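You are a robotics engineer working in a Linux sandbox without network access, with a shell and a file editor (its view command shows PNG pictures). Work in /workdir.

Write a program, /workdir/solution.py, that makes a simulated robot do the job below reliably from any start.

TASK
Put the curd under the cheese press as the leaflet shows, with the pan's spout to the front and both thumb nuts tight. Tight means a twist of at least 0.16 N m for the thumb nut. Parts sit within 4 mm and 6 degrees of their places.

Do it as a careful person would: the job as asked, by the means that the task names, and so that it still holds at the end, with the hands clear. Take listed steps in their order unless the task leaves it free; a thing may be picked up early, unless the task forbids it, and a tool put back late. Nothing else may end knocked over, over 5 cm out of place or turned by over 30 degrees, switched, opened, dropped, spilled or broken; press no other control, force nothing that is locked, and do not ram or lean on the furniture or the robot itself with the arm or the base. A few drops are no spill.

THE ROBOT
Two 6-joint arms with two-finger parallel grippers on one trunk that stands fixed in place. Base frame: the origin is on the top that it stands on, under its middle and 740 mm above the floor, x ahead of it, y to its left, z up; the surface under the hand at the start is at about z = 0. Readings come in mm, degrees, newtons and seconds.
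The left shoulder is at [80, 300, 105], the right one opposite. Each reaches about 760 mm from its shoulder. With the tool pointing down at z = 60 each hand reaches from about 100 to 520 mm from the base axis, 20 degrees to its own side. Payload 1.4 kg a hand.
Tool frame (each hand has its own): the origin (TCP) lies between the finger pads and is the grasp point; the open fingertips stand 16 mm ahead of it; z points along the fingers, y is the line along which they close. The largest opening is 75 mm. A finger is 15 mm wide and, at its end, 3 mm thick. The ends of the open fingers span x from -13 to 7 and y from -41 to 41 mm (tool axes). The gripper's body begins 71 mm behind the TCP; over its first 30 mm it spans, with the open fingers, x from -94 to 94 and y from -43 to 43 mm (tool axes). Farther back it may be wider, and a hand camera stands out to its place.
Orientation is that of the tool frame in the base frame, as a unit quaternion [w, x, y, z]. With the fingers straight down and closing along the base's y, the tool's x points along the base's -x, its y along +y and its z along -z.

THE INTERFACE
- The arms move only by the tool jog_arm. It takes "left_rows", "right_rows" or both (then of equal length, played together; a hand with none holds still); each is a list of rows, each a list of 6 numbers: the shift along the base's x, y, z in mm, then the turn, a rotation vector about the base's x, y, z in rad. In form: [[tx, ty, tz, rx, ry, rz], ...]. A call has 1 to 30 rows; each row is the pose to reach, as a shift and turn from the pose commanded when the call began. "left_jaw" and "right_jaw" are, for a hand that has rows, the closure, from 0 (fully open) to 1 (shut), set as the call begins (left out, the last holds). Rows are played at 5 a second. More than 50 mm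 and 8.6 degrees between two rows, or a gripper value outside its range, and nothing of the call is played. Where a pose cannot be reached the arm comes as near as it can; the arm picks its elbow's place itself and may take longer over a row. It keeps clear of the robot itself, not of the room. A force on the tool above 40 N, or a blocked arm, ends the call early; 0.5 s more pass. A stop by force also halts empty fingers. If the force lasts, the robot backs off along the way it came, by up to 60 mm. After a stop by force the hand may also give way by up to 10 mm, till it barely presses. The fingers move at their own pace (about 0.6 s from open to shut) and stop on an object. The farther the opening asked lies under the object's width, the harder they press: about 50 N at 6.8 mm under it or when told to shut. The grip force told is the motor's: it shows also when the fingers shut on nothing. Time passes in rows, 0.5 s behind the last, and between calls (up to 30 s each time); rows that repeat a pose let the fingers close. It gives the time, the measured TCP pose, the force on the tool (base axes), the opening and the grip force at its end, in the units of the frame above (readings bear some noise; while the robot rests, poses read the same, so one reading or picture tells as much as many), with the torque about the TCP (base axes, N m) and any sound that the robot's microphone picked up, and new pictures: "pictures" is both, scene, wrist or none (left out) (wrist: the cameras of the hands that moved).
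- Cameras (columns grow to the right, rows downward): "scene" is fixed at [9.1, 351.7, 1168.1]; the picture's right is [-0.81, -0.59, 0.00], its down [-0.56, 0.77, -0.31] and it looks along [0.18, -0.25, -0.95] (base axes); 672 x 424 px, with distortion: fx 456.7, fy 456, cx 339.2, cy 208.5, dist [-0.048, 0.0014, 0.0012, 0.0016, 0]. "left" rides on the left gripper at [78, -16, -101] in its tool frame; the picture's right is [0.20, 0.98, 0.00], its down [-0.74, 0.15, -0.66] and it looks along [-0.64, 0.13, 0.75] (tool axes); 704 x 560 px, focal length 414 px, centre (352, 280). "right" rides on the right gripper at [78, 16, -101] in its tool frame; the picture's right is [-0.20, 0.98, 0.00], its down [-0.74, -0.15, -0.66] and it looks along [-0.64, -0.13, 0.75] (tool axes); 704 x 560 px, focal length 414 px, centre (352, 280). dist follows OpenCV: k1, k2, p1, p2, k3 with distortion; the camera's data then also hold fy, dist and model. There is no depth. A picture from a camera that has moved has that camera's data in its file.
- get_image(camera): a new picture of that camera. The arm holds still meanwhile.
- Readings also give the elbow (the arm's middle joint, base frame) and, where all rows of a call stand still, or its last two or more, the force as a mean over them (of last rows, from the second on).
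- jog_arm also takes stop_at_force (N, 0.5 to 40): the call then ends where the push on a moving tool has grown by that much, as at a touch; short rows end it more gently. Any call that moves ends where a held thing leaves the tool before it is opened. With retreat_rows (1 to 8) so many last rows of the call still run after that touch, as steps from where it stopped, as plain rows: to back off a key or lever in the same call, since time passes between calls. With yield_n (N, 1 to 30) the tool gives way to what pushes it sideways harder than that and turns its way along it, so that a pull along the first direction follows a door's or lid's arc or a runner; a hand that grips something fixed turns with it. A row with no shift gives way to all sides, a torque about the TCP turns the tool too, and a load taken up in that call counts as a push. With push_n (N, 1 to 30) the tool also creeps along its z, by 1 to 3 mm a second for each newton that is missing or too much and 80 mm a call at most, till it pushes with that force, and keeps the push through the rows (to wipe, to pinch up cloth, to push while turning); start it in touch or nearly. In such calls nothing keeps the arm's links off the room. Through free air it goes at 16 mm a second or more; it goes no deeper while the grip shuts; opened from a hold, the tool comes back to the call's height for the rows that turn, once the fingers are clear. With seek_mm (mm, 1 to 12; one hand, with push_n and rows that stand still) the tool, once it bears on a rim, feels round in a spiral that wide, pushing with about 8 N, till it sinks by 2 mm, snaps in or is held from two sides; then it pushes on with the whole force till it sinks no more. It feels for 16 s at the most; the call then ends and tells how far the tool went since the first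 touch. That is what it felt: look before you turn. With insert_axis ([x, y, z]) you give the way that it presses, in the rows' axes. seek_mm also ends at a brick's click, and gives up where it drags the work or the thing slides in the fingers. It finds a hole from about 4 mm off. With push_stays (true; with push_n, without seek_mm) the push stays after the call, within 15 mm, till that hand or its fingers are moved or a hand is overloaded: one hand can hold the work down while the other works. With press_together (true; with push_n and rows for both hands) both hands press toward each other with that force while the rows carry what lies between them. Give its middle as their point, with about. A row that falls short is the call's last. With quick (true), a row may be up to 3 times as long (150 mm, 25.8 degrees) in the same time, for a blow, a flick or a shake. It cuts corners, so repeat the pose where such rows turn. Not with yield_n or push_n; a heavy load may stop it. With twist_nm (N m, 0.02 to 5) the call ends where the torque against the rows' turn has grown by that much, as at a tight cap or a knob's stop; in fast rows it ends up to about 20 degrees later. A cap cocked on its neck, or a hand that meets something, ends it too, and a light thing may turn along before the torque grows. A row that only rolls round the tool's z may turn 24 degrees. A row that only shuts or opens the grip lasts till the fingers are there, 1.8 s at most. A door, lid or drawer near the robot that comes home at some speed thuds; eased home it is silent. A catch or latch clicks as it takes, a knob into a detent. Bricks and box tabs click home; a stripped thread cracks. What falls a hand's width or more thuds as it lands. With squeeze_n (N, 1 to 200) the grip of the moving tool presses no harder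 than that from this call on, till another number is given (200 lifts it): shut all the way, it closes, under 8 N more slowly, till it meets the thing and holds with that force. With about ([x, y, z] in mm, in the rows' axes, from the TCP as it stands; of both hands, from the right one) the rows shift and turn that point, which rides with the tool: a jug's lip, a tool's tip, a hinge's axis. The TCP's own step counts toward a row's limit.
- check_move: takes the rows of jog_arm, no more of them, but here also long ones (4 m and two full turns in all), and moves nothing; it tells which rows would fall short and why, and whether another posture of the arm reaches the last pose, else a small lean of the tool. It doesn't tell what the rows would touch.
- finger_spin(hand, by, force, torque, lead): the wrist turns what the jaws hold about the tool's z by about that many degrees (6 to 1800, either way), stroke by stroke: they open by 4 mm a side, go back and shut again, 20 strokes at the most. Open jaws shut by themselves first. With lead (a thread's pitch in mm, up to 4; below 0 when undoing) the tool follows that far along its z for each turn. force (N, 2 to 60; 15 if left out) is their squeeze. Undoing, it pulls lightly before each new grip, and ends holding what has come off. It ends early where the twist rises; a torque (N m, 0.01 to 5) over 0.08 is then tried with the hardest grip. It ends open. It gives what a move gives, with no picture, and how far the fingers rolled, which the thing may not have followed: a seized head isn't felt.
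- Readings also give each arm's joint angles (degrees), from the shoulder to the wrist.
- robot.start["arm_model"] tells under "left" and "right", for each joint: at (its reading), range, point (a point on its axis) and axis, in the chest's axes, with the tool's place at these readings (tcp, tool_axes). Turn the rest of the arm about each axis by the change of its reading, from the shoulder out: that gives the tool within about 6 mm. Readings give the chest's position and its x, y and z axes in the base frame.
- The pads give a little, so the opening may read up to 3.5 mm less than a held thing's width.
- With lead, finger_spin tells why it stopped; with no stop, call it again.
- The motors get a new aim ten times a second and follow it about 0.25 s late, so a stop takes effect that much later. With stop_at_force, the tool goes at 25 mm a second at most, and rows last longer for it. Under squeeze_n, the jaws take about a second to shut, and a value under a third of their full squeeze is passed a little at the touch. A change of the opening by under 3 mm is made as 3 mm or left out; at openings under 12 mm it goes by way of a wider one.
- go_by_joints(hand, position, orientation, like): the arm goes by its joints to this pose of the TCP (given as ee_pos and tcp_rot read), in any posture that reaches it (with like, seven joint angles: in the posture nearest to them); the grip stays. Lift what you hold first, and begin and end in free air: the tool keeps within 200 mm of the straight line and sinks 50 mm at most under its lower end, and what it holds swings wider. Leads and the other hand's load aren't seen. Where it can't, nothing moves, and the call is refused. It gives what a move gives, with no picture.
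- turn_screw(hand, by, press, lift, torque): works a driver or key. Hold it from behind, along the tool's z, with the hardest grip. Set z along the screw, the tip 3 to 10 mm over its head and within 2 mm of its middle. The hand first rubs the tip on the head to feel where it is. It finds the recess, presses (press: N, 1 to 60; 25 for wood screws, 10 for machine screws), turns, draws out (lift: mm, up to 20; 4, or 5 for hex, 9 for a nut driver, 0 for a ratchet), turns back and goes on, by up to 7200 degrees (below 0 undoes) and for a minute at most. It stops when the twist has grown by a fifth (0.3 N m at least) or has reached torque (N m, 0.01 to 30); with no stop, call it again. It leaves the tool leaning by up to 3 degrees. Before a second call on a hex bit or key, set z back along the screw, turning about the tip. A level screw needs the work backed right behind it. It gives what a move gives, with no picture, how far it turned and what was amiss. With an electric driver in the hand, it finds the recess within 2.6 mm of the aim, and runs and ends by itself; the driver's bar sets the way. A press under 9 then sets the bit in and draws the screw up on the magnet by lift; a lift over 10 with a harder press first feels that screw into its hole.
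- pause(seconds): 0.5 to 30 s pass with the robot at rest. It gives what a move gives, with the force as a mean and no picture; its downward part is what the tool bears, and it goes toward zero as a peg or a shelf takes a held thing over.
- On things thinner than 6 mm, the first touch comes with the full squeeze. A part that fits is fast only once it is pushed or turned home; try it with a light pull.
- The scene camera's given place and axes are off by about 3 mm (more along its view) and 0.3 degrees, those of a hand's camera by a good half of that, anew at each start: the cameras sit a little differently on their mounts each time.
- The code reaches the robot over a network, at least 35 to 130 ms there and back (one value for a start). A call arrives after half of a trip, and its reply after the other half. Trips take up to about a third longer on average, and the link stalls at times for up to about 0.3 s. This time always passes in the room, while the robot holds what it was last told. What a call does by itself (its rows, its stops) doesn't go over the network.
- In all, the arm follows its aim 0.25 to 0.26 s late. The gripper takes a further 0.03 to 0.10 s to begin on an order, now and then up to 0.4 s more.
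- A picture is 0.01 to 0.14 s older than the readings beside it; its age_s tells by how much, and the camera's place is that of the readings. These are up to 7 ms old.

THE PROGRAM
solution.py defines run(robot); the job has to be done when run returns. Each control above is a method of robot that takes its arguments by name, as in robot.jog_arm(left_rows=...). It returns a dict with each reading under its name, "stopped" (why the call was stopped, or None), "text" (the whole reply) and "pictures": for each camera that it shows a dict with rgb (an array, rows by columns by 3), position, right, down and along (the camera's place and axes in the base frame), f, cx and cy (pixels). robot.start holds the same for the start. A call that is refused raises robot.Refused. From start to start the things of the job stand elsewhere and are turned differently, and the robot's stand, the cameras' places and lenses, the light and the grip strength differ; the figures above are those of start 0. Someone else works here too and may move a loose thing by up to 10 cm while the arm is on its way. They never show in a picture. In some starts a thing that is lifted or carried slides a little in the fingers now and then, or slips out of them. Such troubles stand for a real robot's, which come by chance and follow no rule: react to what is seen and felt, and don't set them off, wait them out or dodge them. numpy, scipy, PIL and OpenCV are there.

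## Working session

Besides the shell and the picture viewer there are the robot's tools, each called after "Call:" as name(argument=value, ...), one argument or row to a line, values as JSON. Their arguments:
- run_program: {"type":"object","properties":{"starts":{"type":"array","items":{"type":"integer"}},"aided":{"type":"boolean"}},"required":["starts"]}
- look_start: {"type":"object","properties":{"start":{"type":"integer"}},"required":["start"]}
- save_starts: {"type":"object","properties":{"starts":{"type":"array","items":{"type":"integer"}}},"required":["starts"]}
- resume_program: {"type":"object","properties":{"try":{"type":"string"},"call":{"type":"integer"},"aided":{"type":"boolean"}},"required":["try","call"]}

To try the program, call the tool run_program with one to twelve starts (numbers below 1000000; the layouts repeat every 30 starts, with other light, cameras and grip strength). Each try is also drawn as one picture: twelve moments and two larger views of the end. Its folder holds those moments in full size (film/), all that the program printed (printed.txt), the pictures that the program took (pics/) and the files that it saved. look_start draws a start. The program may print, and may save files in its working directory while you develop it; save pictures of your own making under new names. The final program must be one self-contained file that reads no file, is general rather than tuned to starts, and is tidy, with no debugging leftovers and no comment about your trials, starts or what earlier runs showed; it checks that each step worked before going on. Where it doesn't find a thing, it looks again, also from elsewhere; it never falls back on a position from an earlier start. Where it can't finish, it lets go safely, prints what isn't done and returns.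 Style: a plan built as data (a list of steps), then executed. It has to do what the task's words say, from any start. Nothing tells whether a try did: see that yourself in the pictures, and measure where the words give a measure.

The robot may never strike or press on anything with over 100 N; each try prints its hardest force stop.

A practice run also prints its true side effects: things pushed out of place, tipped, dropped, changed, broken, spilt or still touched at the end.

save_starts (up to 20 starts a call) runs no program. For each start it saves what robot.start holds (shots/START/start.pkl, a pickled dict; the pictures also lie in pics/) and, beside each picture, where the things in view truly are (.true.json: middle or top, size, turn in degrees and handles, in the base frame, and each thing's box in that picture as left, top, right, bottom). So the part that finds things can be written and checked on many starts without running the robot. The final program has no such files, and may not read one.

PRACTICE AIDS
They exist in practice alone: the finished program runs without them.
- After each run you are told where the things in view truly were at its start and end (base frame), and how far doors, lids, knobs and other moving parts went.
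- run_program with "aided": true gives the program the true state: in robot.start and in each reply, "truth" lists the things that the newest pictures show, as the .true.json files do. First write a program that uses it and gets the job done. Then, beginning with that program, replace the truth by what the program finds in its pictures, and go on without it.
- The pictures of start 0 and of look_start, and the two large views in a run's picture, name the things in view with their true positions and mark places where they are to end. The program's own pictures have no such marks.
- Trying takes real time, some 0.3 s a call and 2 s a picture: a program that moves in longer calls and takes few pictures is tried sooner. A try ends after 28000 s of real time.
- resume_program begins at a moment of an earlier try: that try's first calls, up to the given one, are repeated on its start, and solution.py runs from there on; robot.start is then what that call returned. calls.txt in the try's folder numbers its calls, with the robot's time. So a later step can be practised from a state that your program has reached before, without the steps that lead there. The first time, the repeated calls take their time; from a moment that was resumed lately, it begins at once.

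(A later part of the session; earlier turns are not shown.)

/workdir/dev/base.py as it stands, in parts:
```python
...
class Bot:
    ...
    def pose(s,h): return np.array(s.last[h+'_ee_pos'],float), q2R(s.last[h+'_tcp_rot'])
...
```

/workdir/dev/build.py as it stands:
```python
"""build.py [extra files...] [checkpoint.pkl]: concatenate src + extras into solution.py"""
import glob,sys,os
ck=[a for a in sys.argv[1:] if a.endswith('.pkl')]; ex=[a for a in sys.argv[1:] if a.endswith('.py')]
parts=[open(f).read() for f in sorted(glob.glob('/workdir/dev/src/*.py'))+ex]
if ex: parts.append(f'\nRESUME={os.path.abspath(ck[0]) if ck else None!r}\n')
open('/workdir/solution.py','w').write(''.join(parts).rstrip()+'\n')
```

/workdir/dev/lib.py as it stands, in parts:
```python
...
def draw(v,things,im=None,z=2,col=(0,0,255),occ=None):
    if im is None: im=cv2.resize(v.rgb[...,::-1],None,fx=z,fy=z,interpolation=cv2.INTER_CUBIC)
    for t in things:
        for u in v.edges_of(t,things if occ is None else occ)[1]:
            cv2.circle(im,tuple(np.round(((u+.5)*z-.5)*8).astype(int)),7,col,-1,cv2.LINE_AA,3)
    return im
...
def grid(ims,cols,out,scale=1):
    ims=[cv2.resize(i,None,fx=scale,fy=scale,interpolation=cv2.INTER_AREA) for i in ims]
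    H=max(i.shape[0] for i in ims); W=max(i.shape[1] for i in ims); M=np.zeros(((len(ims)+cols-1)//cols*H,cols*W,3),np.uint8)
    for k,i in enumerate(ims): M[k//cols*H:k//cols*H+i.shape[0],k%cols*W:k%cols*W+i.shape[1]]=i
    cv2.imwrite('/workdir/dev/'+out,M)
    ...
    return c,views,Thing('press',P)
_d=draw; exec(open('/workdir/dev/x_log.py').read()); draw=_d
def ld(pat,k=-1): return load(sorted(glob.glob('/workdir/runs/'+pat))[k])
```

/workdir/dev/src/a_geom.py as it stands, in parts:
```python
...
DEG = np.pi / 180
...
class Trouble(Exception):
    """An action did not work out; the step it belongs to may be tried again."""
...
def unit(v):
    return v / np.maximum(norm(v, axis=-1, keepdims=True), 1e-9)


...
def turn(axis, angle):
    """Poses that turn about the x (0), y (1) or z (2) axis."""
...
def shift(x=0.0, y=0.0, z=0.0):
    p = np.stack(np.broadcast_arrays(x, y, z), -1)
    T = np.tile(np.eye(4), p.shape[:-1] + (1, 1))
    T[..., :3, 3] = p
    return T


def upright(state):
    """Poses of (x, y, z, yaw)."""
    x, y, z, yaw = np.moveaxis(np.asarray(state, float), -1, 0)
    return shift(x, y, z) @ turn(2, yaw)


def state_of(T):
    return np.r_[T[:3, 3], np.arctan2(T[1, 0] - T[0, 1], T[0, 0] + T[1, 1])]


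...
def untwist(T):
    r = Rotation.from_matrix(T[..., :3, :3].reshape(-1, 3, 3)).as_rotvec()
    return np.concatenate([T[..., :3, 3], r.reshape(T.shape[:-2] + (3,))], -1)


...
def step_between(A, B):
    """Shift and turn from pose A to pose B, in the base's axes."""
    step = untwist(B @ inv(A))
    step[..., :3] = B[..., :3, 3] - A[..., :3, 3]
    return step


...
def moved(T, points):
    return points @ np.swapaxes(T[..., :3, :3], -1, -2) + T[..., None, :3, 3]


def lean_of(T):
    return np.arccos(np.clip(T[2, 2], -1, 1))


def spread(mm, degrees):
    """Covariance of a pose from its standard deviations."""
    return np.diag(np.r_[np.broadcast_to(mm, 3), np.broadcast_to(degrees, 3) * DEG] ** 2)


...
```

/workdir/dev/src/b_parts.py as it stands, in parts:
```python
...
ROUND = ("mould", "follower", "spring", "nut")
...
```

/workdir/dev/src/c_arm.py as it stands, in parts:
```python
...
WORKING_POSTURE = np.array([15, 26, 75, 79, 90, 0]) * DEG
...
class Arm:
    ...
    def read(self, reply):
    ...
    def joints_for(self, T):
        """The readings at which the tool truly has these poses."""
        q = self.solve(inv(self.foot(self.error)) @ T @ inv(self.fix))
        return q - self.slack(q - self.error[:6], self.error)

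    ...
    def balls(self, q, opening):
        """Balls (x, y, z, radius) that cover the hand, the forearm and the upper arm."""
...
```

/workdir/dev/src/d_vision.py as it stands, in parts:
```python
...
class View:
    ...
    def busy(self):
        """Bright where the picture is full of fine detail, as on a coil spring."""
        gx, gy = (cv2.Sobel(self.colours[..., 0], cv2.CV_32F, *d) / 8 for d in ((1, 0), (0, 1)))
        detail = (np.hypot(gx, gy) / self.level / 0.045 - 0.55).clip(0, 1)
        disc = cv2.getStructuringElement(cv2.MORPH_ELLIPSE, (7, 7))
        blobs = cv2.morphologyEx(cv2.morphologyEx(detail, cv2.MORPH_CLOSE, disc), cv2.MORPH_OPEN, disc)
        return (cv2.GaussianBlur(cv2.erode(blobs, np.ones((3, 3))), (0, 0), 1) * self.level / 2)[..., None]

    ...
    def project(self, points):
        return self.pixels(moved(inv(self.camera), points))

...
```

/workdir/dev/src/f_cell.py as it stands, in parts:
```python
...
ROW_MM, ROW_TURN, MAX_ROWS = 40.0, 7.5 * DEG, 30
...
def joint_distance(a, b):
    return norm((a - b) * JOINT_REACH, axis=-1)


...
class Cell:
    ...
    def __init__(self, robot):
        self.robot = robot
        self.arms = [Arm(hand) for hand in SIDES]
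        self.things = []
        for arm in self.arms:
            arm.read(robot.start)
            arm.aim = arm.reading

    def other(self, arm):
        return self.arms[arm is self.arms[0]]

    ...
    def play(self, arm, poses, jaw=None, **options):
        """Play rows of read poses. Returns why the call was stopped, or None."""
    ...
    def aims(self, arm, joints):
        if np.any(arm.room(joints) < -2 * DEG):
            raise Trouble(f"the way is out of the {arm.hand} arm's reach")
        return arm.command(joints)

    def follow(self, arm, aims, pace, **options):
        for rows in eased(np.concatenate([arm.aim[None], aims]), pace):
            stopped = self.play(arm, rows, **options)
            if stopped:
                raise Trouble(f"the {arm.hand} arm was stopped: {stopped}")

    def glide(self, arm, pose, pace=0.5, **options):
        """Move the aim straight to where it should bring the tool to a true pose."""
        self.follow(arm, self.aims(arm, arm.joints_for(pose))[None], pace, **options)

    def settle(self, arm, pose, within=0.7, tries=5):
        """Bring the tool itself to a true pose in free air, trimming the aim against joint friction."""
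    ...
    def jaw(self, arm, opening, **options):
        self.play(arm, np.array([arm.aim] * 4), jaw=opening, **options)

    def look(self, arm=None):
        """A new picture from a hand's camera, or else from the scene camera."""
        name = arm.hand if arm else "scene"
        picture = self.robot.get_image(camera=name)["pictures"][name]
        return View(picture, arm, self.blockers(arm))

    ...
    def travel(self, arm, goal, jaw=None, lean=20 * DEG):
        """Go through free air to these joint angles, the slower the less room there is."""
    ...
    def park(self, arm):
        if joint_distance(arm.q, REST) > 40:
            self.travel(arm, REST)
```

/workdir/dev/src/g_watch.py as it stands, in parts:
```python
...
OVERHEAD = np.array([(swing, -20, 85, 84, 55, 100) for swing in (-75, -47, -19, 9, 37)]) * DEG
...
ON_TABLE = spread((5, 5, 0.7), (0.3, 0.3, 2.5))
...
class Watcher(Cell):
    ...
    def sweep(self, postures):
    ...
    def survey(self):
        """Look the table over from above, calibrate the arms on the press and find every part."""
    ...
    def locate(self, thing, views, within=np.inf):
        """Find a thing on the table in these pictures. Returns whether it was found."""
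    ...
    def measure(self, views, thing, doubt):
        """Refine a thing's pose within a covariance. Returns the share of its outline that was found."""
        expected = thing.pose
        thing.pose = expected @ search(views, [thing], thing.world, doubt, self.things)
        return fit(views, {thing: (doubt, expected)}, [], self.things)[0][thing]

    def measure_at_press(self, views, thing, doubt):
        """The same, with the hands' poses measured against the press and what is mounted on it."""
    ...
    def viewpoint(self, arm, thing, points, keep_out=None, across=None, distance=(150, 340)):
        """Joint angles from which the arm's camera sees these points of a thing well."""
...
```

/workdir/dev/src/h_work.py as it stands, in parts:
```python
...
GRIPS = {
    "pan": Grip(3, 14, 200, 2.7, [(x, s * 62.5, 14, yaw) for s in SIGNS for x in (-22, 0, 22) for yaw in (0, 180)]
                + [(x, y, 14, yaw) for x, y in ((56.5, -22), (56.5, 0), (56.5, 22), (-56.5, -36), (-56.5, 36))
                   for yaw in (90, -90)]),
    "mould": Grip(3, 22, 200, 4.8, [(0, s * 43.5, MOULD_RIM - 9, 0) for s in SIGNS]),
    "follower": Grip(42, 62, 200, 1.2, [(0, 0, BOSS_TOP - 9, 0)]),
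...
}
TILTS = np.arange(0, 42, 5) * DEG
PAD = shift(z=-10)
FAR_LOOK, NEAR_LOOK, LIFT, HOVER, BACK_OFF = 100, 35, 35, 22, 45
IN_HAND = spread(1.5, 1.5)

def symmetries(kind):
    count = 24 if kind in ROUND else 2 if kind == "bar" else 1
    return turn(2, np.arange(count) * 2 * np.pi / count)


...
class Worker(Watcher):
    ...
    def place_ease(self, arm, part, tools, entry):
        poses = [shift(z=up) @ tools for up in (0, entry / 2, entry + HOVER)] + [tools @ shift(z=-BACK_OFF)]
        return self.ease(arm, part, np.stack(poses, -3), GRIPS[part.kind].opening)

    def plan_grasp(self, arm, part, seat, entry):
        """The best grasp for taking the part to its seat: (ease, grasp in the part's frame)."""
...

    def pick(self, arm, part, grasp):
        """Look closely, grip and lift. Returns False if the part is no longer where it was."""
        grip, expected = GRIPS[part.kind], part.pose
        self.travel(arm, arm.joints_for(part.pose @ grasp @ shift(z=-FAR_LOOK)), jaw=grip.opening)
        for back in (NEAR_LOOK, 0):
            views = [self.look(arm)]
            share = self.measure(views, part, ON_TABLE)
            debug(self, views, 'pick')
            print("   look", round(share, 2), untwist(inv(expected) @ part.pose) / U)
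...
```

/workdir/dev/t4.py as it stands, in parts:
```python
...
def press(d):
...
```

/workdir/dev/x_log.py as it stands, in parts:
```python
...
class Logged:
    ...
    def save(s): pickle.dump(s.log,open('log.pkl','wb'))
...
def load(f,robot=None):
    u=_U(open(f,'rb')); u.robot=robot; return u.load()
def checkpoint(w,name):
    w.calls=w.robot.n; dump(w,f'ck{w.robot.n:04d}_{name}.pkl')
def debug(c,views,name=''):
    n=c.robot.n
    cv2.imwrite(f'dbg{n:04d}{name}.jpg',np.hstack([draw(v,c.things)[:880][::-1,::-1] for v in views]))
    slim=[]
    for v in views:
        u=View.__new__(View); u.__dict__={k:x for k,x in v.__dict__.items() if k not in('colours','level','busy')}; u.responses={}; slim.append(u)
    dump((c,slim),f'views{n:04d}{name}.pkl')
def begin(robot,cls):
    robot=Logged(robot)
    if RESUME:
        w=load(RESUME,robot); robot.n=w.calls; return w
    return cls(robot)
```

```bash
cd /workdir/dev; cp -r src /workdir/dev/src_c3; python - <<'E'
s=open('src/h_work.py').read()
head=s[:s.index('    def pick(self')]
head=head.replace('''TILTS = np.arange''','''# Parts that go into a close guide go in edge first: how far out that edge is, where it may lie,
# by how much the part is tipped (both in degrees) and how far inside the guide the edge comes down.
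Lead = namedtuple("Lead", "radius headings tip inset")
LEADS = {
    "pan": Lead(86, (48, 132, 228, 312), 4, 4.5),
    "mould": Lead(45, range(0, 360, 60), 4, 3),
    "follower": Lead(41, range(0, 360, 60), 6, 2.5),
}
LEAST_SHARE = {"pan": 0.5, "mould": 0.65, "follower": 0.65, "bar": 0.7, "spring": 0.5, "nut": 0.55}
TILTS = np.arange''')
body='''    def confirm(self, arm, part, doubt, within):
        """Measure a part with the hand's camera; it has to be about where it was thought to be."""
        expected = part.pose
        views = [self.look(arm)]
        share = self.measure(views, part, doubt)
        debug(self, views, "confirm")  #dbg
        print("   look", round(share, 2), untwist(inv(expected) @ part.pose) / U)  #dbg
        if share < LEAST_SHARE[part.kind] or norm((part.pose - expected)[:3, 3]) > within:
            part.pose = expected
            raise Trouble(f"the {part.kind} is not where it was")

    def pick(self, arm, part, grasp):
        """Come closer look by look, grip and lift."""
        grip = GRIPS[part.kind]
        self.travel(arm, arm.joints_for(part.pose @ grasp @ shift(z=-FAR_LOOK)), jaw=grip.opening)
        self.confirm(arm, part, ON_TABLE, 14)
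        self.glide(arm, part.pose @ grasp @ shift(z=-NEAR_LOOK))
        self.confirm(arm, part, CLOSE_BY, 5)
        self.settle(arm, part.pose @ grasp, 1.2, 2)
        self.confirm(arm, part, CLOSE_BY, 5)
        before = arm.tool  #dbg
        self.jaw(arm, 0, squeeze_n=grip.squeeze)
        print("   grip", arm.opening, step_between(before, part.pose @ grasp) / U, step_between(before, arm.tool) / U, arm.force)  #dbg
        if abs(arm.opening - grip.width + 1) > 3.5:
            raise Trouble(f"the grip missed the {part.kind}")
        part.holder, part.pose, arm.load, arm.bearing = arm, inv(arm.tool) @ part.pose, part, grip.weight
        self.glide(arm, shift(z=LIFT) @ arm.tool, 0.3)
        self.confirm(arm, part, IN_HAND, 8)

    def align(self, arm, helper, place):
        """Hold the part exactly at a place in free air, by both hands' cameras."""
        part = arm.load
        for _ in range(3):
            self.settle(arm, place @ inv(part.pose), 1.5, 3)
            was = part.world
            views = [self.look(a) for a in (arm, helper) if a]
            shares, covariances = self.measure_at_press(views, part, IN_HAND)
            change = untwist(inv(was) @ part.world)
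            print("   align", {t.kind: round(float(s), 2) for t, s in shares.items()}, change / U, [untwist(v.arm.fix)[:3] for v in views])  #dbg
            debug(self, views, "align")  #dbg
            if norm(change[:2]) < 0.7:
                break

    def steer(self, arm, places, pace):
        """Move the aim so that the load, if nothing held it, would pass these places."""
        self.follow(arm, self.aims(arm, arm.joints_for(np.array(places) @ inv(arm.load.pose))), pace)

    def wiggle(self, arm, place, radius):
        """Circle the load about a place, ever wider, and come back."""
        t = np.arange(1, MAX_ROWS - 1)
        size = np.minimum(0.3 + t / 24, (t[-1] - t) / 3).clip(0, 1)
        rock = 0 if arm.load.kind in ROUND else 1.5 * DEG
        offsets = np.c_[radius * np.cos(t * 1.05), radius * np.sin(t * 1.05), 0 * t, rock * np.sin(t * 0.67)]
        self.play(arm, self.aims(arm, arm.joints_for(place @ upright(offsets * size[:, None]) @ inv(arm.load.pose))))

    def tip_in(self, arm, mouth, attempt):
        """Dip the load's low edge into its guide, slide it against the guide's side and level it."""
        part, lead = arm.load, LEADS[arm.load.kind]
        axes = upright(np.r_[mouth[:3, 3], state_of(self.press.pose)[3]])
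        edges = axes @ turn(2, np.array(lead.headings) * DEG) @ shift(lead.radius)
        hand = mouth @ inv(part.pose)
        edge = edges[np.argsort(norm(edges[:, :2, 3] - hand[:2, 3], axis=1))[attempt % len(edges)]]

        def at(out, up, tip, yaw=0):
            return edge @ shift(out, 0, up) @ turn(1, tip * DEG) @ turn(2, yaw * DEG) @ inv(edge) @ mouth

        def tell(name):  #dbg
            print("     ", name, untwist(inv(edge) @ part.world @ inv(mouth) @ edge) / U, arm.force)  #dbg

        self.settle(arm, at(-lead.inset, 4, lead.tip) @ inv(part.pose), 1.0, 3)
        tell("over")  #dbg
        self.steer(arm, [at(-lead.inset, -7, lead.tip)], 0.1)
        tell("dipped")  #dbg
        self.steer(arm, [at(7, -7, lead.tip)], 0.08)
        tell("slid")  #dbg
        rocking = [] if part.kind in ROUND else [at(7, -9, -0.5, yaw) for yaw in (2, -2, 1.5, -1)]
        self.steer(arm, [at(7, -9, -0.5)] + rocking + [at(2, -11, 0)], 0.1)
        tell("level")  #dbg

    def slip_on(self, arm, mouth, attempt):
        """Set the load down on the tip of its rod and circle till it drops."""
        self.settle(arm, mouth @ shift(z=3) @ inv(arm.load.pose), 0.7)
        tell(arm, "over", mouth)  #dbg
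        self.steer(arm, [mouth @ shift(z=-7)], 0.1)
        tell(arm, "down", mouth)  #dbg
        if self.height(arm.load, mouth) > -3:
            self.wiggle(arm, mouth @ shift(z=-7), 4 + attempt)
            tell(arm, "wiggled", mouth)  #dbg

    @staticmethod
    def height(part, place):
        """How far the highest side of a part's foot is above a place."""
        relative = inv(place) @ part.world
        return relative[2, 3] + 0.5 * lean_of(relative) * part.size

    def lower(self, arm, mouth, seat):
        """Lead the load in at the mouth of its guide and down to its seat."""
        part = arm.load
        for attempt in range(4):
            (self.tip_in if part.kind in LEADS else self.slip_on)(arm, mouth, attempt)
            if self.height(part, mouth) < -2.5:
                break
        else:
            raise Trouble(f"the {part.kind} did not go in")
        for _ in range(12):
            before = self.height(part, seat)
            if before < 2:
                return
            place = seat @ shift(z=max(before - 16, -5))
            self.steer(arm, [place], 0.15)
            tell(arm, "down", seat)  #dbg
            if self.height(part, seat) > max(before - 9, 2):
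                self.wiggle(arm, place, 4)
                tell(arm, "wiggled", seat)  #dbg
            if self.height(part, seat) > before - 1:
                return

    def present(self, arm, seat, mouth):
        """Carry the load to the mouth of its guide, with the other hand looking on."""
        part, helper, entry = arm.load, self.other(arm), mouth[2, 3] - seat[2, 3]
        turns = symmetries(part.kind)
        tools = seat @ turns @ inv(part.pose)
        ease = self.place_ease(arm, part, tools, entry)
        away = np.nan_to_num(joint_distance(arm.joints_for(tools), WORKING_POSTURE))
        best = (ease - away / 4000).argmax()
        seat, mouth = seat @ turns[best], mouth @ turns[best]
        print("   place ease", ease[best], arm.joints_for(tools[best]) / DEG)  #dbg
        above = shift(z=entry + HOVER) @ tools[best]
        self.travel(arm, arm.joints_for(above))
        course = arm.joints_for(np.array([above, tools[best], tools[best] @ shift(z=-BACK_OFF)]))
        keep_out = np.concatenate(arm.balls(course, GRIPS[part.kind].opening), 1).reshape(-1, 4)
        points = moved(shift(z=4) @ mouth, part.body)
        sight = unit(seat[:3, 3] - (above @ arm.mount)[:3, 3])
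        posture = self.viewpoint(helper, part, points, keep_out, sight)
        self.travel(helper, posture, jaw=0)
        self.align(arm, helper, mouth @ shift(z=9))
        return seat, mouth

    def release(self, arm):
        """Let the load's weight off the arm, open the fingers and draw them back."""
        part = arm.load
        arm.bearing = -1.0
        self.glide(arm, arm.tool)
        before = arm.tool
        self.jaw(arm, GRIPS[part.kind].opening, squeeze_n=200)
        print("   open", step_between(before, arm.tool) / U)  #dbg
        part.pose, part.holder, arm.load = before @ part.pose, None, None
        self.glide(arm, arm.tool @ shift(z=-BACK_OFF))

    def put(self, arm, seat, mouth):
        part, helper = arm.load, self.other(arm)
        seat, mouth = self.present(arm, seat, mouth)
        self.seat, self.mouth = seat, mouth  #dbg
        checkpoint(self, "aligned")  #dbg
        if part.kind == "nut":  #dbg
            return  #dbg
        self.lower(arm, mouth, seat)
        self.release(arm)
        if part.kind == "spring":
            part.pose = seat @ shift(z=149 - seat[2, 3])
        views = [self.look(a) for a in (arm, helper)]
        shares, covariances = self.measure_at_press(views, part, spread(2, 1.5))
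        debug(self, views, "end")  #dbg
        print("   end", {t.kind: round(float(s), 2) for t, s in shares.items()}, untwist(inv(seat) @ part.pose) / U)  #dbg
        part.mounted = True
        self.park(helper)


'''
open('src/h_work.py','w').write(head.replace('IN_HAND = spread(1.5, 1.5)','CLOSE_BY, IN_HAND = spread((1.5, 1.5, 0.7), (0.3, 0.3, 1)), spread(1.5, 1.5)')+body)
open('x_log.py','a').write('''def tell(arm,name,place): print("     ",name,untwist(inv(place)@arm.load.world)/U,arm.force)
''')
E
cat > x_run.py <<'E'

def run(robot):
    w=begin(robot,Worker); t0=time.process_time()
    try:
        if not w.press: w.survey(); w.done=0; print('survey',time.process_time()-t0)
        on=lambda k:[t for t in w.things if t.kind==k and t.mounted][0]
        for kind,y,z,entry,guide in (('pan',0,22,6,None),('mould',0,26,6,'pan'),('follower',0,81,27,'mould'),('bar',0,129,68.6,None),('spring',-95,185,12.6,None),('spring',95,185,12.6,None),('nut',95,190,7.6,None))[w.done:]:
            for attempt in range(3):
                for a in w.arms: w.park(a)
                checkpoint(w,kind)
                S=w.press.pose@shift(0,y,z); M=S@shift(z=entry)
                if guide: M[:2,3]=S[:2,3]=on(guide).pose[:2,3]
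                plans=[(*w.plan_grasp(a,p,S,entry),a,p) for a in w.arms for p in w.things if p.kind==kind and not p.mounted]
                e,g,arm,part=max(plans,key=lambda p:p[0]-p[1][2,2]*.5)
                print(kind,arm.hand,[round(float(p[0]),2) for p in plans],'tilt',round(np.arccos(-g[2,2])/DEG),g[:3,3],round(time.process_time()-t0))
                try: w.pick(arm,part,g); break
                except Trouble as t:
                    print(t); assert not arm.load
                    w.glide(arm,part.pose@g@shift(z=-FAR_LOOK)); views=w.sweep(OVERHEAD); print('found',w.locate(part,views,140),state_of(part.pose))
            w.put(arm,S,M); w.done+=1
    finally: w.robot.save()
E
python build.py x_log.py x_run.py ../runs/018_start0/ck0036_pan.pkl
```

```text
(no output)
```

Call:
resume_program(
  try="018_start0",
  call=36,
)

```text
start 0: the program crashed; ended at 107 s after 15 calls; force stops 0; side effects: press tray is still touched; picture: runs/019_start0/film.png
truly, at the start (base frame, mm): whey pan middle [357.0, 241.0, 10.0], turned -58.0 degrees; curd mould middle [451.0, -131.0, 41.0], turned -114.0 degrees; wooden follower middle [467.0, -289.0, 32.0], turned 40.0 degrees; cross bar middle [406.0, 459.0, 10.0], turned 156.0 degrees; coil spring middle [155.0, -105.0, 15.0], turned -171.0 degrees; coil spring middle [262.0, -212.0, 15.0], turned -6.0 degrees; thumb nut middle [213.0, 364.0, 7.0], turned 73.0 degrees; thumb nut middle [338.0, 365.0, 7.0], turned 90.0 degrees; leaflet middle [642.0, 8.0, 133.0], turned -87.0 degrees
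truly, at the end (base frame, mm): whey pan middle [285.0, -22.0, 65.0], turned -89.0 degrees; curd mould middle [451.0, -131.0, 41.0], turned -114.0 degrees; wooden follower middle [467.0, -289.0, 32.0], turned 40.0 degrees; cross bar middle [406.0, 459.0, 10.0], turned 156.0 degrees; coil spring middle [155.0, -105.0, 15.0], turned -171.0 degrees; coil spring middle [262.0, -212.0, 15.0], turned -6.0 degrees; thumb nut middle [213.0, 364.0, 7.0], turned 73.0 degrees; thumb nut middle [338.0, 365.0, 7.0], turned 90.0 degrees; leaflet middle [642.0, 8.0, 133.0], turned -87.0 degrees
pan left [0.8, -0.98] tilt 10 [56.5  23.74 23.85] 1
   look 0.74 [-0.64  1.96 -1.15  0.22 -0.06  0.13]
   look 0.76 [-0.64 -0.49 -0.08 -0.09  0.05 -0.09]
   look 0.71 [-0.16  0.32  0.05  0.03 -0.   -0.01]
   grip 2.6 [-1.03  0.09 -0.83  0.19  0.12 -0.23] [-0.2  -0.   -0.1   0.   -0.01 -0.15] [ 0.4  0.7 -0.1]
   look 0.76 [ 0.82 -0.35 -0.55 -0.2  -0.34 -0.1 ]
   place ease 0.8736094098946937 [ 46.44  34.43  75.84  62.77  82.81 -40.78]
Traceback (most recent call last):
  File "solution.py", line 1531, in run
    w.put(arm,S,M); w.done+=1
    ~~~~~^^^^^^^^^
  File "solution.py", line 1449, in put
    seat, mouth = self.present(arm, seat, mouth)
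                  ~~~~~~~~~~~~^^^^^^^^^^^^^^^^^^
  File "solution.py", line 1431, in present
    posture = self.viewpoint(helper, part, points, keep_out, sight)
  File "solution.py", line 1218, in viewpoint
    picture, blockers = self.robot.start["pictures"][arm.hand], self.blockers(arm)
                        ~~~~~~~~~~~~~~~~~~~~~~~~~~~~^^^^^^^^^^
KeyError: 'right'
```

```bash
cd /workdir/dev; python - <<'E'
import re
s=open('src/f_cell.py').read()
s=s.replace('''        self.robot = robot
        self.arms''','''        self.robot, self.first_pictures = robot, robot.start["pictures"]
        self.arms''')
open('src/f_cell.py','w').write(s)
s=open('src/g_watch.py').read()
s=s.replace('self.robot.start["pictures"][arm.hand]','self.first_pictures[arm.hand]')
open('src/g_watch.py','w').write(s)
s=open('x_log.py').read()
s=s.replace("robot.n=w.calls; return w","robot.n=w.calls\n        if not hasattr(w,'first_pictures'): w.first_pictures=pickle.load(open('/workdir/shots/0/start.pkl','rb'))['pictures']\n        return w")
open('x_log.py','w').write(s)
E
python build.py x_log.py x_run.py ../runs/018_start0/ck0036_pan.pkl
```

```text
(no output)
```

Call:
resume_program(
  try="018_start0",
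  call=36,
)

```text
start 0: the program crashed; ended at 626 s after 285 calls; force stops 0; side effects: none; picture: runs/020_start0/film.png
truly, at the start (base frame, mm): whey pan middle [357.0, 241.0, 10.0], turned -58.0 degrees; curd mould middle [451.0, -131.0, 41.0], turned -114.0 degrees; wooden follower middle [467.0, -289.0, 32.0], turned 40.0 degrees; cross bar middle [406.0, 459.0, 10.0], turned 156.0 degrees; coil spring middle [155.0, -105.0, 15.0], turned -171.0 degrees; coil spring middle [262.0, -212.0, 15.0], turned -6.0 degrees; thumb nut middle [213.0, 364.0, 7.0], turned 73.0 degrees; thumb nut middle [338.0, 365.0, 7.0], turned 90.0 degrees; leaflet middle [642.0, 8.0, 133.0], turned -87.0 degrees
truly, at the end (base frame, mm): whey pan middle [281.0, -19.0, 32.0], turned -90.0 degrees; curd mould middle [293.0, -19.0, 67.0], turned -68.0 degrees; wooden follower middle [294.0, -20.0, 113.0], turned 116.0 degrees; cross bar middle [295.0, -21.0, 141.0], turned 90.0 degrees; coil spring middle [155.0, -105.0, 15.0], turned -171.0 degrees; coil spring middle [262.0, -212.0, 15.0], turned -6.0 degrees
 [ 46.09  10.57  88.37  58.78  69.07 -37.09]
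   align {'mould': 0.91, 'follower': 0.8, 'pan': 0.88, 'bar': 0.95, 'press': 0.89} [1.11 0.25 0.36 0.07 0.28 0.27] [array([ 0.04,  1.05, -0.57]), array([ 0.42, -1.27,  1.35])]
   align {'mould': 0.91, 'follower': 0.8, 'pan': 0.88, 'bar': 0.96, 'press': 0.89} [-0.6  -0.41 -0.23  0.04 -0.09 -0.06] [array([-0.22,  0.45, -0.17]), array([ 0.34, -1.34,  1.43])]
   align {'mould': 0.89, 'follower': 0.76, 'pan': 0.89, 'bar': 0.96, 'press': 0.89} [ 0.55  0.19 -0.22 -0.03  0.13 -0.  ] [array([ 0.06,  1.05, -0.06]), array([ 0.24, -1.3 ,  1.38])]
      over [-0.03 -0.14  2.8  -0.09 -0.08 -0.25] [ 0.5 -0.5  0.4]
      down [-0.23 -0.51 -4.1  -0.42 -0.41 -0.24] [ 0.8  0.  -0.8]
      down [-0.71 -0.69 50.06 -0.08 -0.07 -0.25] [ 2.2 -1.   0.3]
      down [-0.46 -0.32 38.4  -0.48 -0.48 -0.22] [ 0.4 -0.7  1.1]
      down [-0.63 -0.34 28.23 -0.42 -0.58 -0.28] [0.8 0.4 0.4]
      down [-0.37 -0.17 15.38 -0.17 -0.32 -0.26] [-0.2  0.1 -1.9]
      down [-0.69 -0.27  3.97 -0.42 -0.38 -0.16] [ 1.   0.2 -1.6]
      down [-0.48  0.18  0.67 -0.42 -0.38 -0.16] [ 1.  -0.2  2.3]
   open [ 0.11 -0.02 -0.09 -0.06 -0.03 -0.41]
   end {'mould': 0.85, 'follower': 0.65, 'pan': 0.92, 'bar': 0.95, 'press': 0.82} [-0.14 -0.6   1.39  0.01 -0.16 -0.32]
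spring right [1.0, 1.0, 1.0, 1.0] tilt 35 [-4.97 -2.87 27.19] 33
   look 0.44 [-3.21 -0.74 -0.1   0.01 -0.    0.  ]
the spring is not where it was
found True [ 156.56 -106.81   -0.02    0.  ]
spring right [1.0, 1.0, 1.0, 1.0] tilt 35 [-4.97 -2.87 27.19] 35
   look 0.4 [-2.88 -2.53 -0.13 -0.   -0.01  0.  ]
the spring is not where it was
found True [ 157.14 -106.5    -0.06    0.  ]
spring right [1.0, 1.0, 1.0, 1.0] tilt 35 [-4.97 -2.87 27.19] 36
   look 0.36 [-2.61  0.7  -0.05 -0.01 -0.    0.  ]
the spring is not where it was
found True [ 156.73 -106.55   -0.05    0.  ]
Traceback (most recent call last):
  File "solution.py", line 1533, in run
    w.put(arm,S,M); w.done+=1
    ~~~~~^^^^^^^^^
  File "solution.py", line 1449, in put
    seat, mouth = self.present(arm, seat, mouth)
                  ~~~~~~~~~~~~^^^^^^^^^^^^^^^^^^
  File "solution.py", line 1418, in present
    turns = symmetries(part.kind)
                       ^^^^^^^^^
AttributeError: 'NoneType' object has no attribute 'kind'
```

```bash
cd /workdir/runs; cat $(ls -d 0*|tail -1)/printed.txt
```

```text
pan left [0.8, -0.98] tilt 10 [56.5  23.74 23.85] 1
   look 0.75 [-0.72  1.62 -1.21  0.22 -0.06  0.14]
   look 0.78 [-0.66 -0.04  0.02 -0.01  0.11 -0.1 ]
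   look 0.74 [-0.25  0.01  0.11 -0.01 -0.05 -0.06]
   grip 2.6 [-0.63 -0.43 -0.71 -0.34  0.06 -0.3 ] [-0.39 -0.1  -0.21 -0.05  0.15 -0.01] [-0.4  0.9  1.8]
   look 0.74 [ 0.15 -0.67 -1.03 -0.29 -0.57  0.28]
   place ease 0.8789971915881607 [ 46.45  35.03  74.87  63.73  83.09 -40.99]
   align {'pan': 0.83, 'press': 0.81} [ 2.15 -0.3   1.04  0.25 -0.09 -0.09] [array([-0.83,  1.52, -0.55]), array([-1.16,  1.32,  0.55])]
   align {'pan': 0.84, 'press': 0.81} [ 0.71  0.13 -0.27 -0.01 -0.1   0.04] [array([-0.66,  2.19, -0.3 ]), array([-1.2 ,  1.38,  0.55])]
   align {'pan': 0.81, 'press': 0.8} [-0.31 -0.2   0.21  0.06  0.03  0.28] [array([-0.7 ,  2.44, -0.37]), array([-1.14,  1.14,  0.35])]
      over [-5.08  0.85  4.62  0.41  3.85  0.65] [ 0.6 -0.2 -2.1]
      dipped [-5.   -0.24 -2.93  0.06  4.08  0.5 ] [ 0.  -0.4 -2.5]
      slid [ 2.42 -0.19 -4.17  0.06  4.56  0.56] [ 0.2 -0.6 -2.2]
      level [ 1.11 -0.03 -6.69 -0.07  0.74  0.11] [ 0.1  1.2 -2.1]
   open [ 0.1   0.2   0.2   0.08 -0.08  0.01]
   end {'pan': 0.82, 'press': 0.87} [ 0.19  0.84 -0.18  0.24  0.11  0.15]
mould right [1.0, 1.0] tilt 20 [-33.18  28.34  82.4 ] 8
   look 0.98 [ 0.13 -0.57 -1.08  0.01 -0.01  0.  ]
   look 0.92 [-0.33  0.78  0.03  0.08 -0.07 -0.  ]
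   look 0.89 [-0.2   0.4   0.05  0.02 -0.   -0.  ]
   grip 3.7 [-0.25 -0.27 -0.99 -0.13 -0.05  0.08] [ 0.5  -0.31 -0.69  0.06 -0.08 -0.15] [-0.6  1.1  1.1]
   look 0.9 [ 1.    0.39  0.26 -0.2  -0.27 -0.  ]
   place ease 1.0 [ 52.76   8.4   98.06  58.12  77.78 -38.12]
   align {'pan': 0.84, 'mould': 0.91, 'press': 0.8} [ 0.25 -0.79  0.61  0.06  0.12 -0.09] [array([ 0.  , -0.93, -0.6 ]), array([-2.63, -0.98,  1.57])]
   align {'pan': 0.85, 'mould': 0.91, 'press': 0.8} [ 0.01 -0.46 -0.06 -0.09  0.01  0.13] [array([ 0.34, -1.19, -0.65]), array([-2.59, -0.86,  1.67])]
      over [-2.74  0.35  4.14  0.31  3.86  0.27] [ 0.4  0.2 -3.2]
      dipped [-2.    0.6  -4.82  0.07  3.93  0.27] [ 1.   0.4 -3.1]
      slid [ 1.65  1.05 -5.64  0.29  5.08 -0.1 ] [ 1.5  0.  -3.7]
      level [ 1.18  0.38 -6.66 -0.09  0.71  0.08] [ 0.  -1.5 -3.9]
   open [-0.11  0.49 -0.01  0.08 -0.08 -0.01]
   end {'pan': 0.85, 'mould': 0.89, 'press': 0.81} [-0.8   1.47 -0.8  -0.03  0.04  0.1 ]
follower right [-4.94, 0.98] tilt 20 [-3.42  0.   48.4 ] 14
   look 0.92 [ 0.12  1.19  0.09 -0.01  0.03 -0.  ]
   look 0.94 [-0.59 -0.81  0.1  -0.02  0.09  0.  ]
   look 0.92 [ 0.07  0.1   0.37 -0.11 -0.05  0.  ]
   grip 40.6 [-0.22  0.47 -0.64  0.18 -0.36  0.13] [-0.01 -0.01 -1.37  0.2   0.    0.15] [-0.8  0.2  0. ]
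   look 0.92 [ 0.04 -0.34  0.03 -0.03  0.    0.  ]
   place ease 0.9439805275790363 [ 48.44  13.4   87.67  61.9   81.43 -28.14]
   align {'mould': 0.86, 'pan': 0.8, 'follower': 0.83, 'press': 0.84} [ 0.17 -0.9  -0.15 -0.08  0.07 -0.11] [array([-0.11, -0.91,  0.15]), array([-0.96,  1.6 ,  0.91])]
   align {'mould': 0.87, 'pan': 0.81, 'follower': 0.82, 'press': 0.85} [ 0.13 -0.18 -0.13  0.02  0.01  0.01] [array([-0.19, -1.1 ,  0.31]), array([-1.05,  1.58,  0.86])]
      over [-2.36 -0.    3.94  0.1   5.88  0.07] [-0.1  0.9 -1.2]
      dipped [-3.44  0.44 -5.71  0.19  6.11  0.12] [ 0.3  1.  -1. ]
      slid [ 1.77  1.22 -5.8   0.23  6.85  0.17] [ 1.1  0.7 -1.6]
      level [ 0.52 -0.13 -9.66 -0.4   0.88  0.3 ] [-0.6 -0.1 -1.8]
      down [-0.05  0.37  6.89  0.28 -0.59  0.25] [ 0.1  0.3 -0.8]
      down [ 0.08  0.59  0.77  0.28 -0.59  0.25] [ 1.3 -0.3  1.4]
   open [-0.51  0.2   0.1   0.05 -0.1   0.08]
   end {'mould': 0.96, 'pan': 0.84, 'follower': 0.86, 'press': 0.85} [-0.4   0.69  1.   -0.05  0.13  0.17]
bar left [0.39, -4.94] tilt 30 [-0.   23.   19.66] 21
   look 1.0 [-1.47  2.9  -0.1   0.22 -0.01  0.49]
   look 0.02 [-5.3  -0.06 -0.44  0.1  -0.05 -2.86]
the bar is not where it was
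found True [505.14 437.24   0.75   1.16]
bar left [0.39, -4.94] tilt 30 [-0.   23.   19.66] 26
   look 1.0 [-1.37  1.43 -0.96  0.32  0.03  0.51]
   look 1.0 [-0.15 -1.02 -0.88  0.07  0.05 -0.03]
   look 1.0 [ 0.28  0.14  0.18 -0.05 -0.05  0.01]
   grip 29.4 [-0.14 -0.28 -1.16  0.31  0.12  0.02] [-0.11  0.99 -0.1   0.3  -0.02  0.22] [-1.4 -0.5  0.2]
   look 0.98 [ 1.22  0.58  0.08  0.03 -0.7   0.05]
   place ease 0.3313647459794266 [ 46.09  10.57  88.37  58.78  69.07 -37.09]
   align {'mould': 0.91, 'follower': 0.8, 'pan': 0.88, 'bar': 0.95, 'press': 0.89} [1.11 0.25 0.36 0.07 0.28 0.27] [array([ 0.04,  1.05, -0.57]), array([ 0.42, -1.27,  1.35])]
   align {'mould': 0.91, 'follower': 0.8, 'pan': 0.88, 'bar': 0.96, 'press': 0.89} [-0.6  -0.41 -0.23  0.04 -0.09 -0.06] [array([-0.22,  0.45, -0.17]), array([ 0.34, -1.34,  1.43])]
   align {'mould': 0.89, 'follower': 0.76, 'pan': 0.89, 'bar': 0.96, 'press': 0.89} [ 0.55  0.19 -0.22 -0.03  0.13 -0.  ] [array([ 0.06,  1.05, -0.06]), array([ 0.24, -1.3 ,  1.38])]
      over [-0.03 -0.14  2.8  -0.09 -0.08 -0.25] [ 0.5 -0.5  0.4]
      down [-0.23 -0.51 -4.1  -0.42 -0.41 -0.24] [ 0.8  0.  -0.8]
      down [-0.71 -0.69 50.06 -0.08 -0.07 -0.25] [ 2.2 -1.   0.3]
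      down [-0.46 -0.32 38.4  -0.48 -0.48 -0.22] [ 0.4 -0.7  1.1]
      down [-0.63 -0.34 28.23 -0.42 -0.58 -0.28] [0.8 0.4 0.4]
      down [-0.37 -0.17 15.38 -0.17 -0.32 -0.26] [-0.2  0.1 -1.9]
      down [-0.69 -0.27  3.97 -0.42 -0.38 -0.16] [ 1.   0.2 -1.6]
      down [-0.48  0.18  0.67 -0.42 -0.38 -0.16] [ 1.  -0.2  2.3]
   open [ 0.11 -0.02 -0.09 -0.06 -0.03 -0.41]
   end {'mould': 0.85, 'follower': 0.65, 'pan': 0.92, 'bar': 0.95, 'press': 0.82} [-0.14 -0.6   1.39  0.01 -0.16 -0.32]
spring right [1.0, 1.0, 1.0, 1.0] tilt 35 [-4.97 -2.87 27.19] 33
   look 0.44 [-3.21 -0.74 -0.1   0.01 -0.    0.  ]
the spring is not where it was
found True [ 156.56 -106.81   -0.02    0.  ]
spring right [1.0, 1.0, 1.0, 1.0] tilt 35 [-4.97 -2.87 27.19] 35
   look 0.4 [-2.88 -2.53 -0.13 -0.   -0.01  0.  ]
the spring is not where it was
found True [ 157.14 -106.5    -0.06    0.  ]
spring right [1.0, 1.0, 1.0, 1.0] tilt 35 [-4.97 -2.87 27.19] 36
   look 0.36 [-2.61  0.7  -0.05 -0.01 -0.    0.  ]
the spring is not where it was
found True [ 156.73 -106.55   -0.05    0.  ]
Traceback (most recent call last):
  File "solution.py", line 1533, in run
    w.put(arm,S,M); w.done+=1
    ~~~~~^^^^^^^^^
  File "solution.py", line 1449, in put
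    seat, mouth = self.present(arm, seat, mouth)
                  ~~~~~~~~~~~~^^^^^^^^^^^^^^^^^^
  File "solution.py", line 1418, in present
    turns = symmetries(part.kind)
                       ^^^^^^^^^
AttributeError: 'NoneType' object has no attribute 'kind'
```

```bash
cd /workdir/dev; ls ../runs/020_start0/*.pkl | xargs -n1 basename | tr '\n' ' '; python -c "
from lib import *
R='/workdir/runs/020_start0/'
e=sorted(glob.glob(R+'dbg*end.jpg'))[-1]; c=sorted(glob.glob(R+'dbg*confirm.jpg'))[-1]
a=cv2.imread(e); grid([a[:,:1408],a[:,1408:],cv2.imread(c)],2,'v.png',0.65)"
```

```text
ck0036_pan.pkl ck0065_aligned.pkl ck0081_mould.pkl ck0103_aligned.pkl ck0118_follower.pkl ck0141_aligned.pkl ck0160_bar.pkl ck0189_bar.pkl ck0218_aligned.pkl ck0240_spring.pkl ck0267_spring.pkl ck0294_spring.pkl log.pkl views0039confirm.pkl views0041confirm.pkl views0044confirm.pkl views0047confirm.pkl views0059align.pkl views0062align.pkl views0065align.pkl views0075end.pkl views0083confirm.pkl views0085confirm.pkl views0088confirm.pkl views0091confirm.pkl views0100align.pkl views0103align.pkl views0112end.pkl views0120confirm.pkl views0122confirm.pkl views0125confirm.pkl views0128confirm.pkl views0138align.pkl views0141align.pkl views0153end.pkl views0162confirm.pkl views0164confirm.pkl views0191confirm.pkl views0193confirm.pkl views0196confirm.pkl views0199confirm.pkl views0212align.pkl views0215align.pkl views0218align.pkl views0232end.pkl views0242confirm.pkl views0269confirm.pkl views0296confirm.pkl 
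```

View /workdir/dev/v.png

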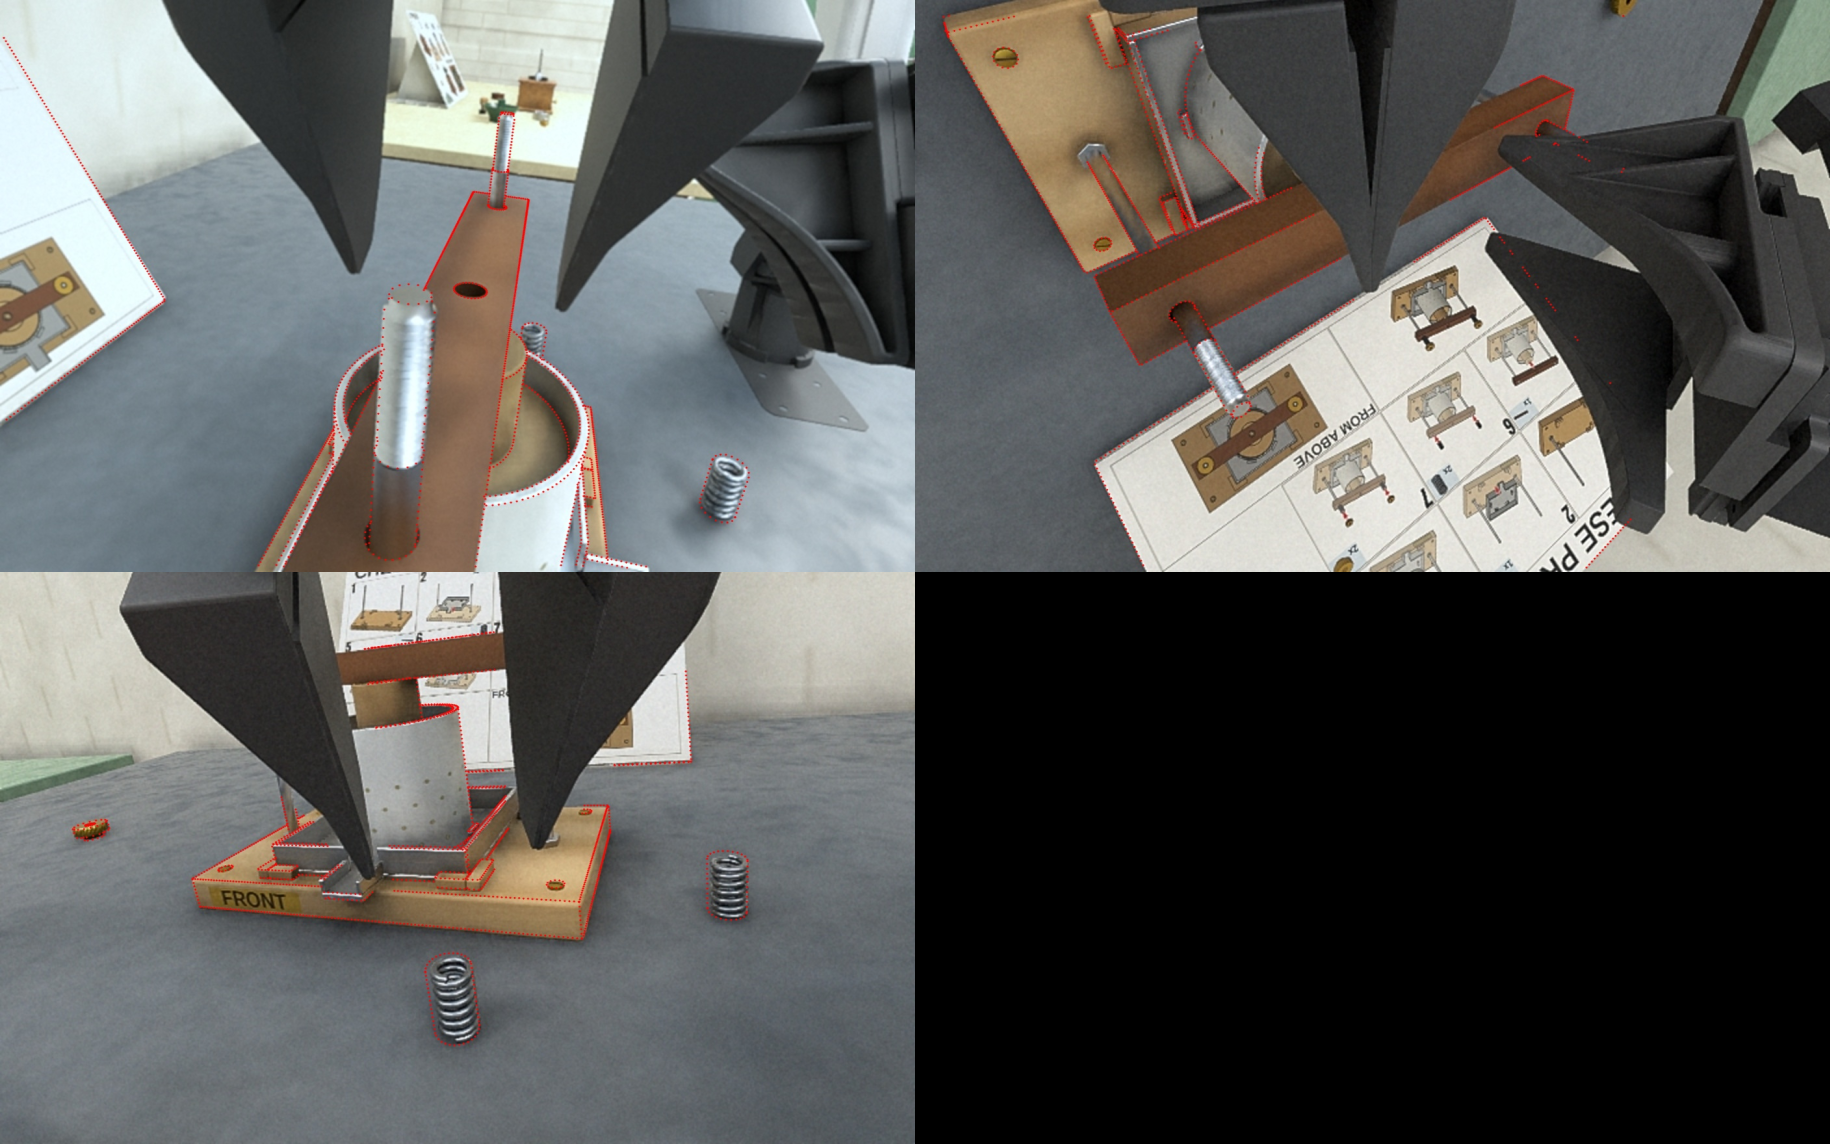

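```bash
cd /workdir/dev; cat > t38.py <<'E'
from lib import *
ims=[]
for pat in ('020_start0/views0296*','020_start0/views0242*','020_start0/views0232*'):
    w,vs=ld(pat)
    for t in [t for t in w.things if t.kind=='spring']:
        v=vs[0]; c=v.project(moved(t.pose,np.array([[0,0,15.]])))[0].astype(int)
        if not (45<c[0]<650 and 45<c[1]<510): continue
        print(w.measure([v],t,ON_TABLE),state_of(t.pose))
        z=4; im=draw(v,[t],z=z); sl=np.s_[(c[1]-45)*z:(c[1]+45)*z,(c[0]-35)*z:(c[0]+35)*z]
        b=cv2.resize((v.busy[...,0]/v.level*2*255).clip(0,255).astype(np.uint8),None,fx=z,fy=z); b=draw(v,[t],im=cv2.cvtColor(b,cv2.COLOR_GRAY2BGR),z=z)
        ims.append(np.vstack([im[sl][::-1,::-1],b[sl][::-1,::-1]]))
grid(ims,6,'v.png')
E
python t38.py
```

```text
0.36065573770491804 [ 154.51 -105.79   -0.11    0.  ]
0.5217391304347826 [ 258.45 -211.49   -0.2     0.  ]
0.4426229508196721 [ 153.43 -106.7    -0.34    0.  ]
0.45652173913043476 [ 258.86 -211.84   -0.17    0.  ]
0.46153846153846156 [ 158.37 -104.78   -0.29    0.  ]
0.4 [ 265.42 -209.8    -0.14    0.  ]
```

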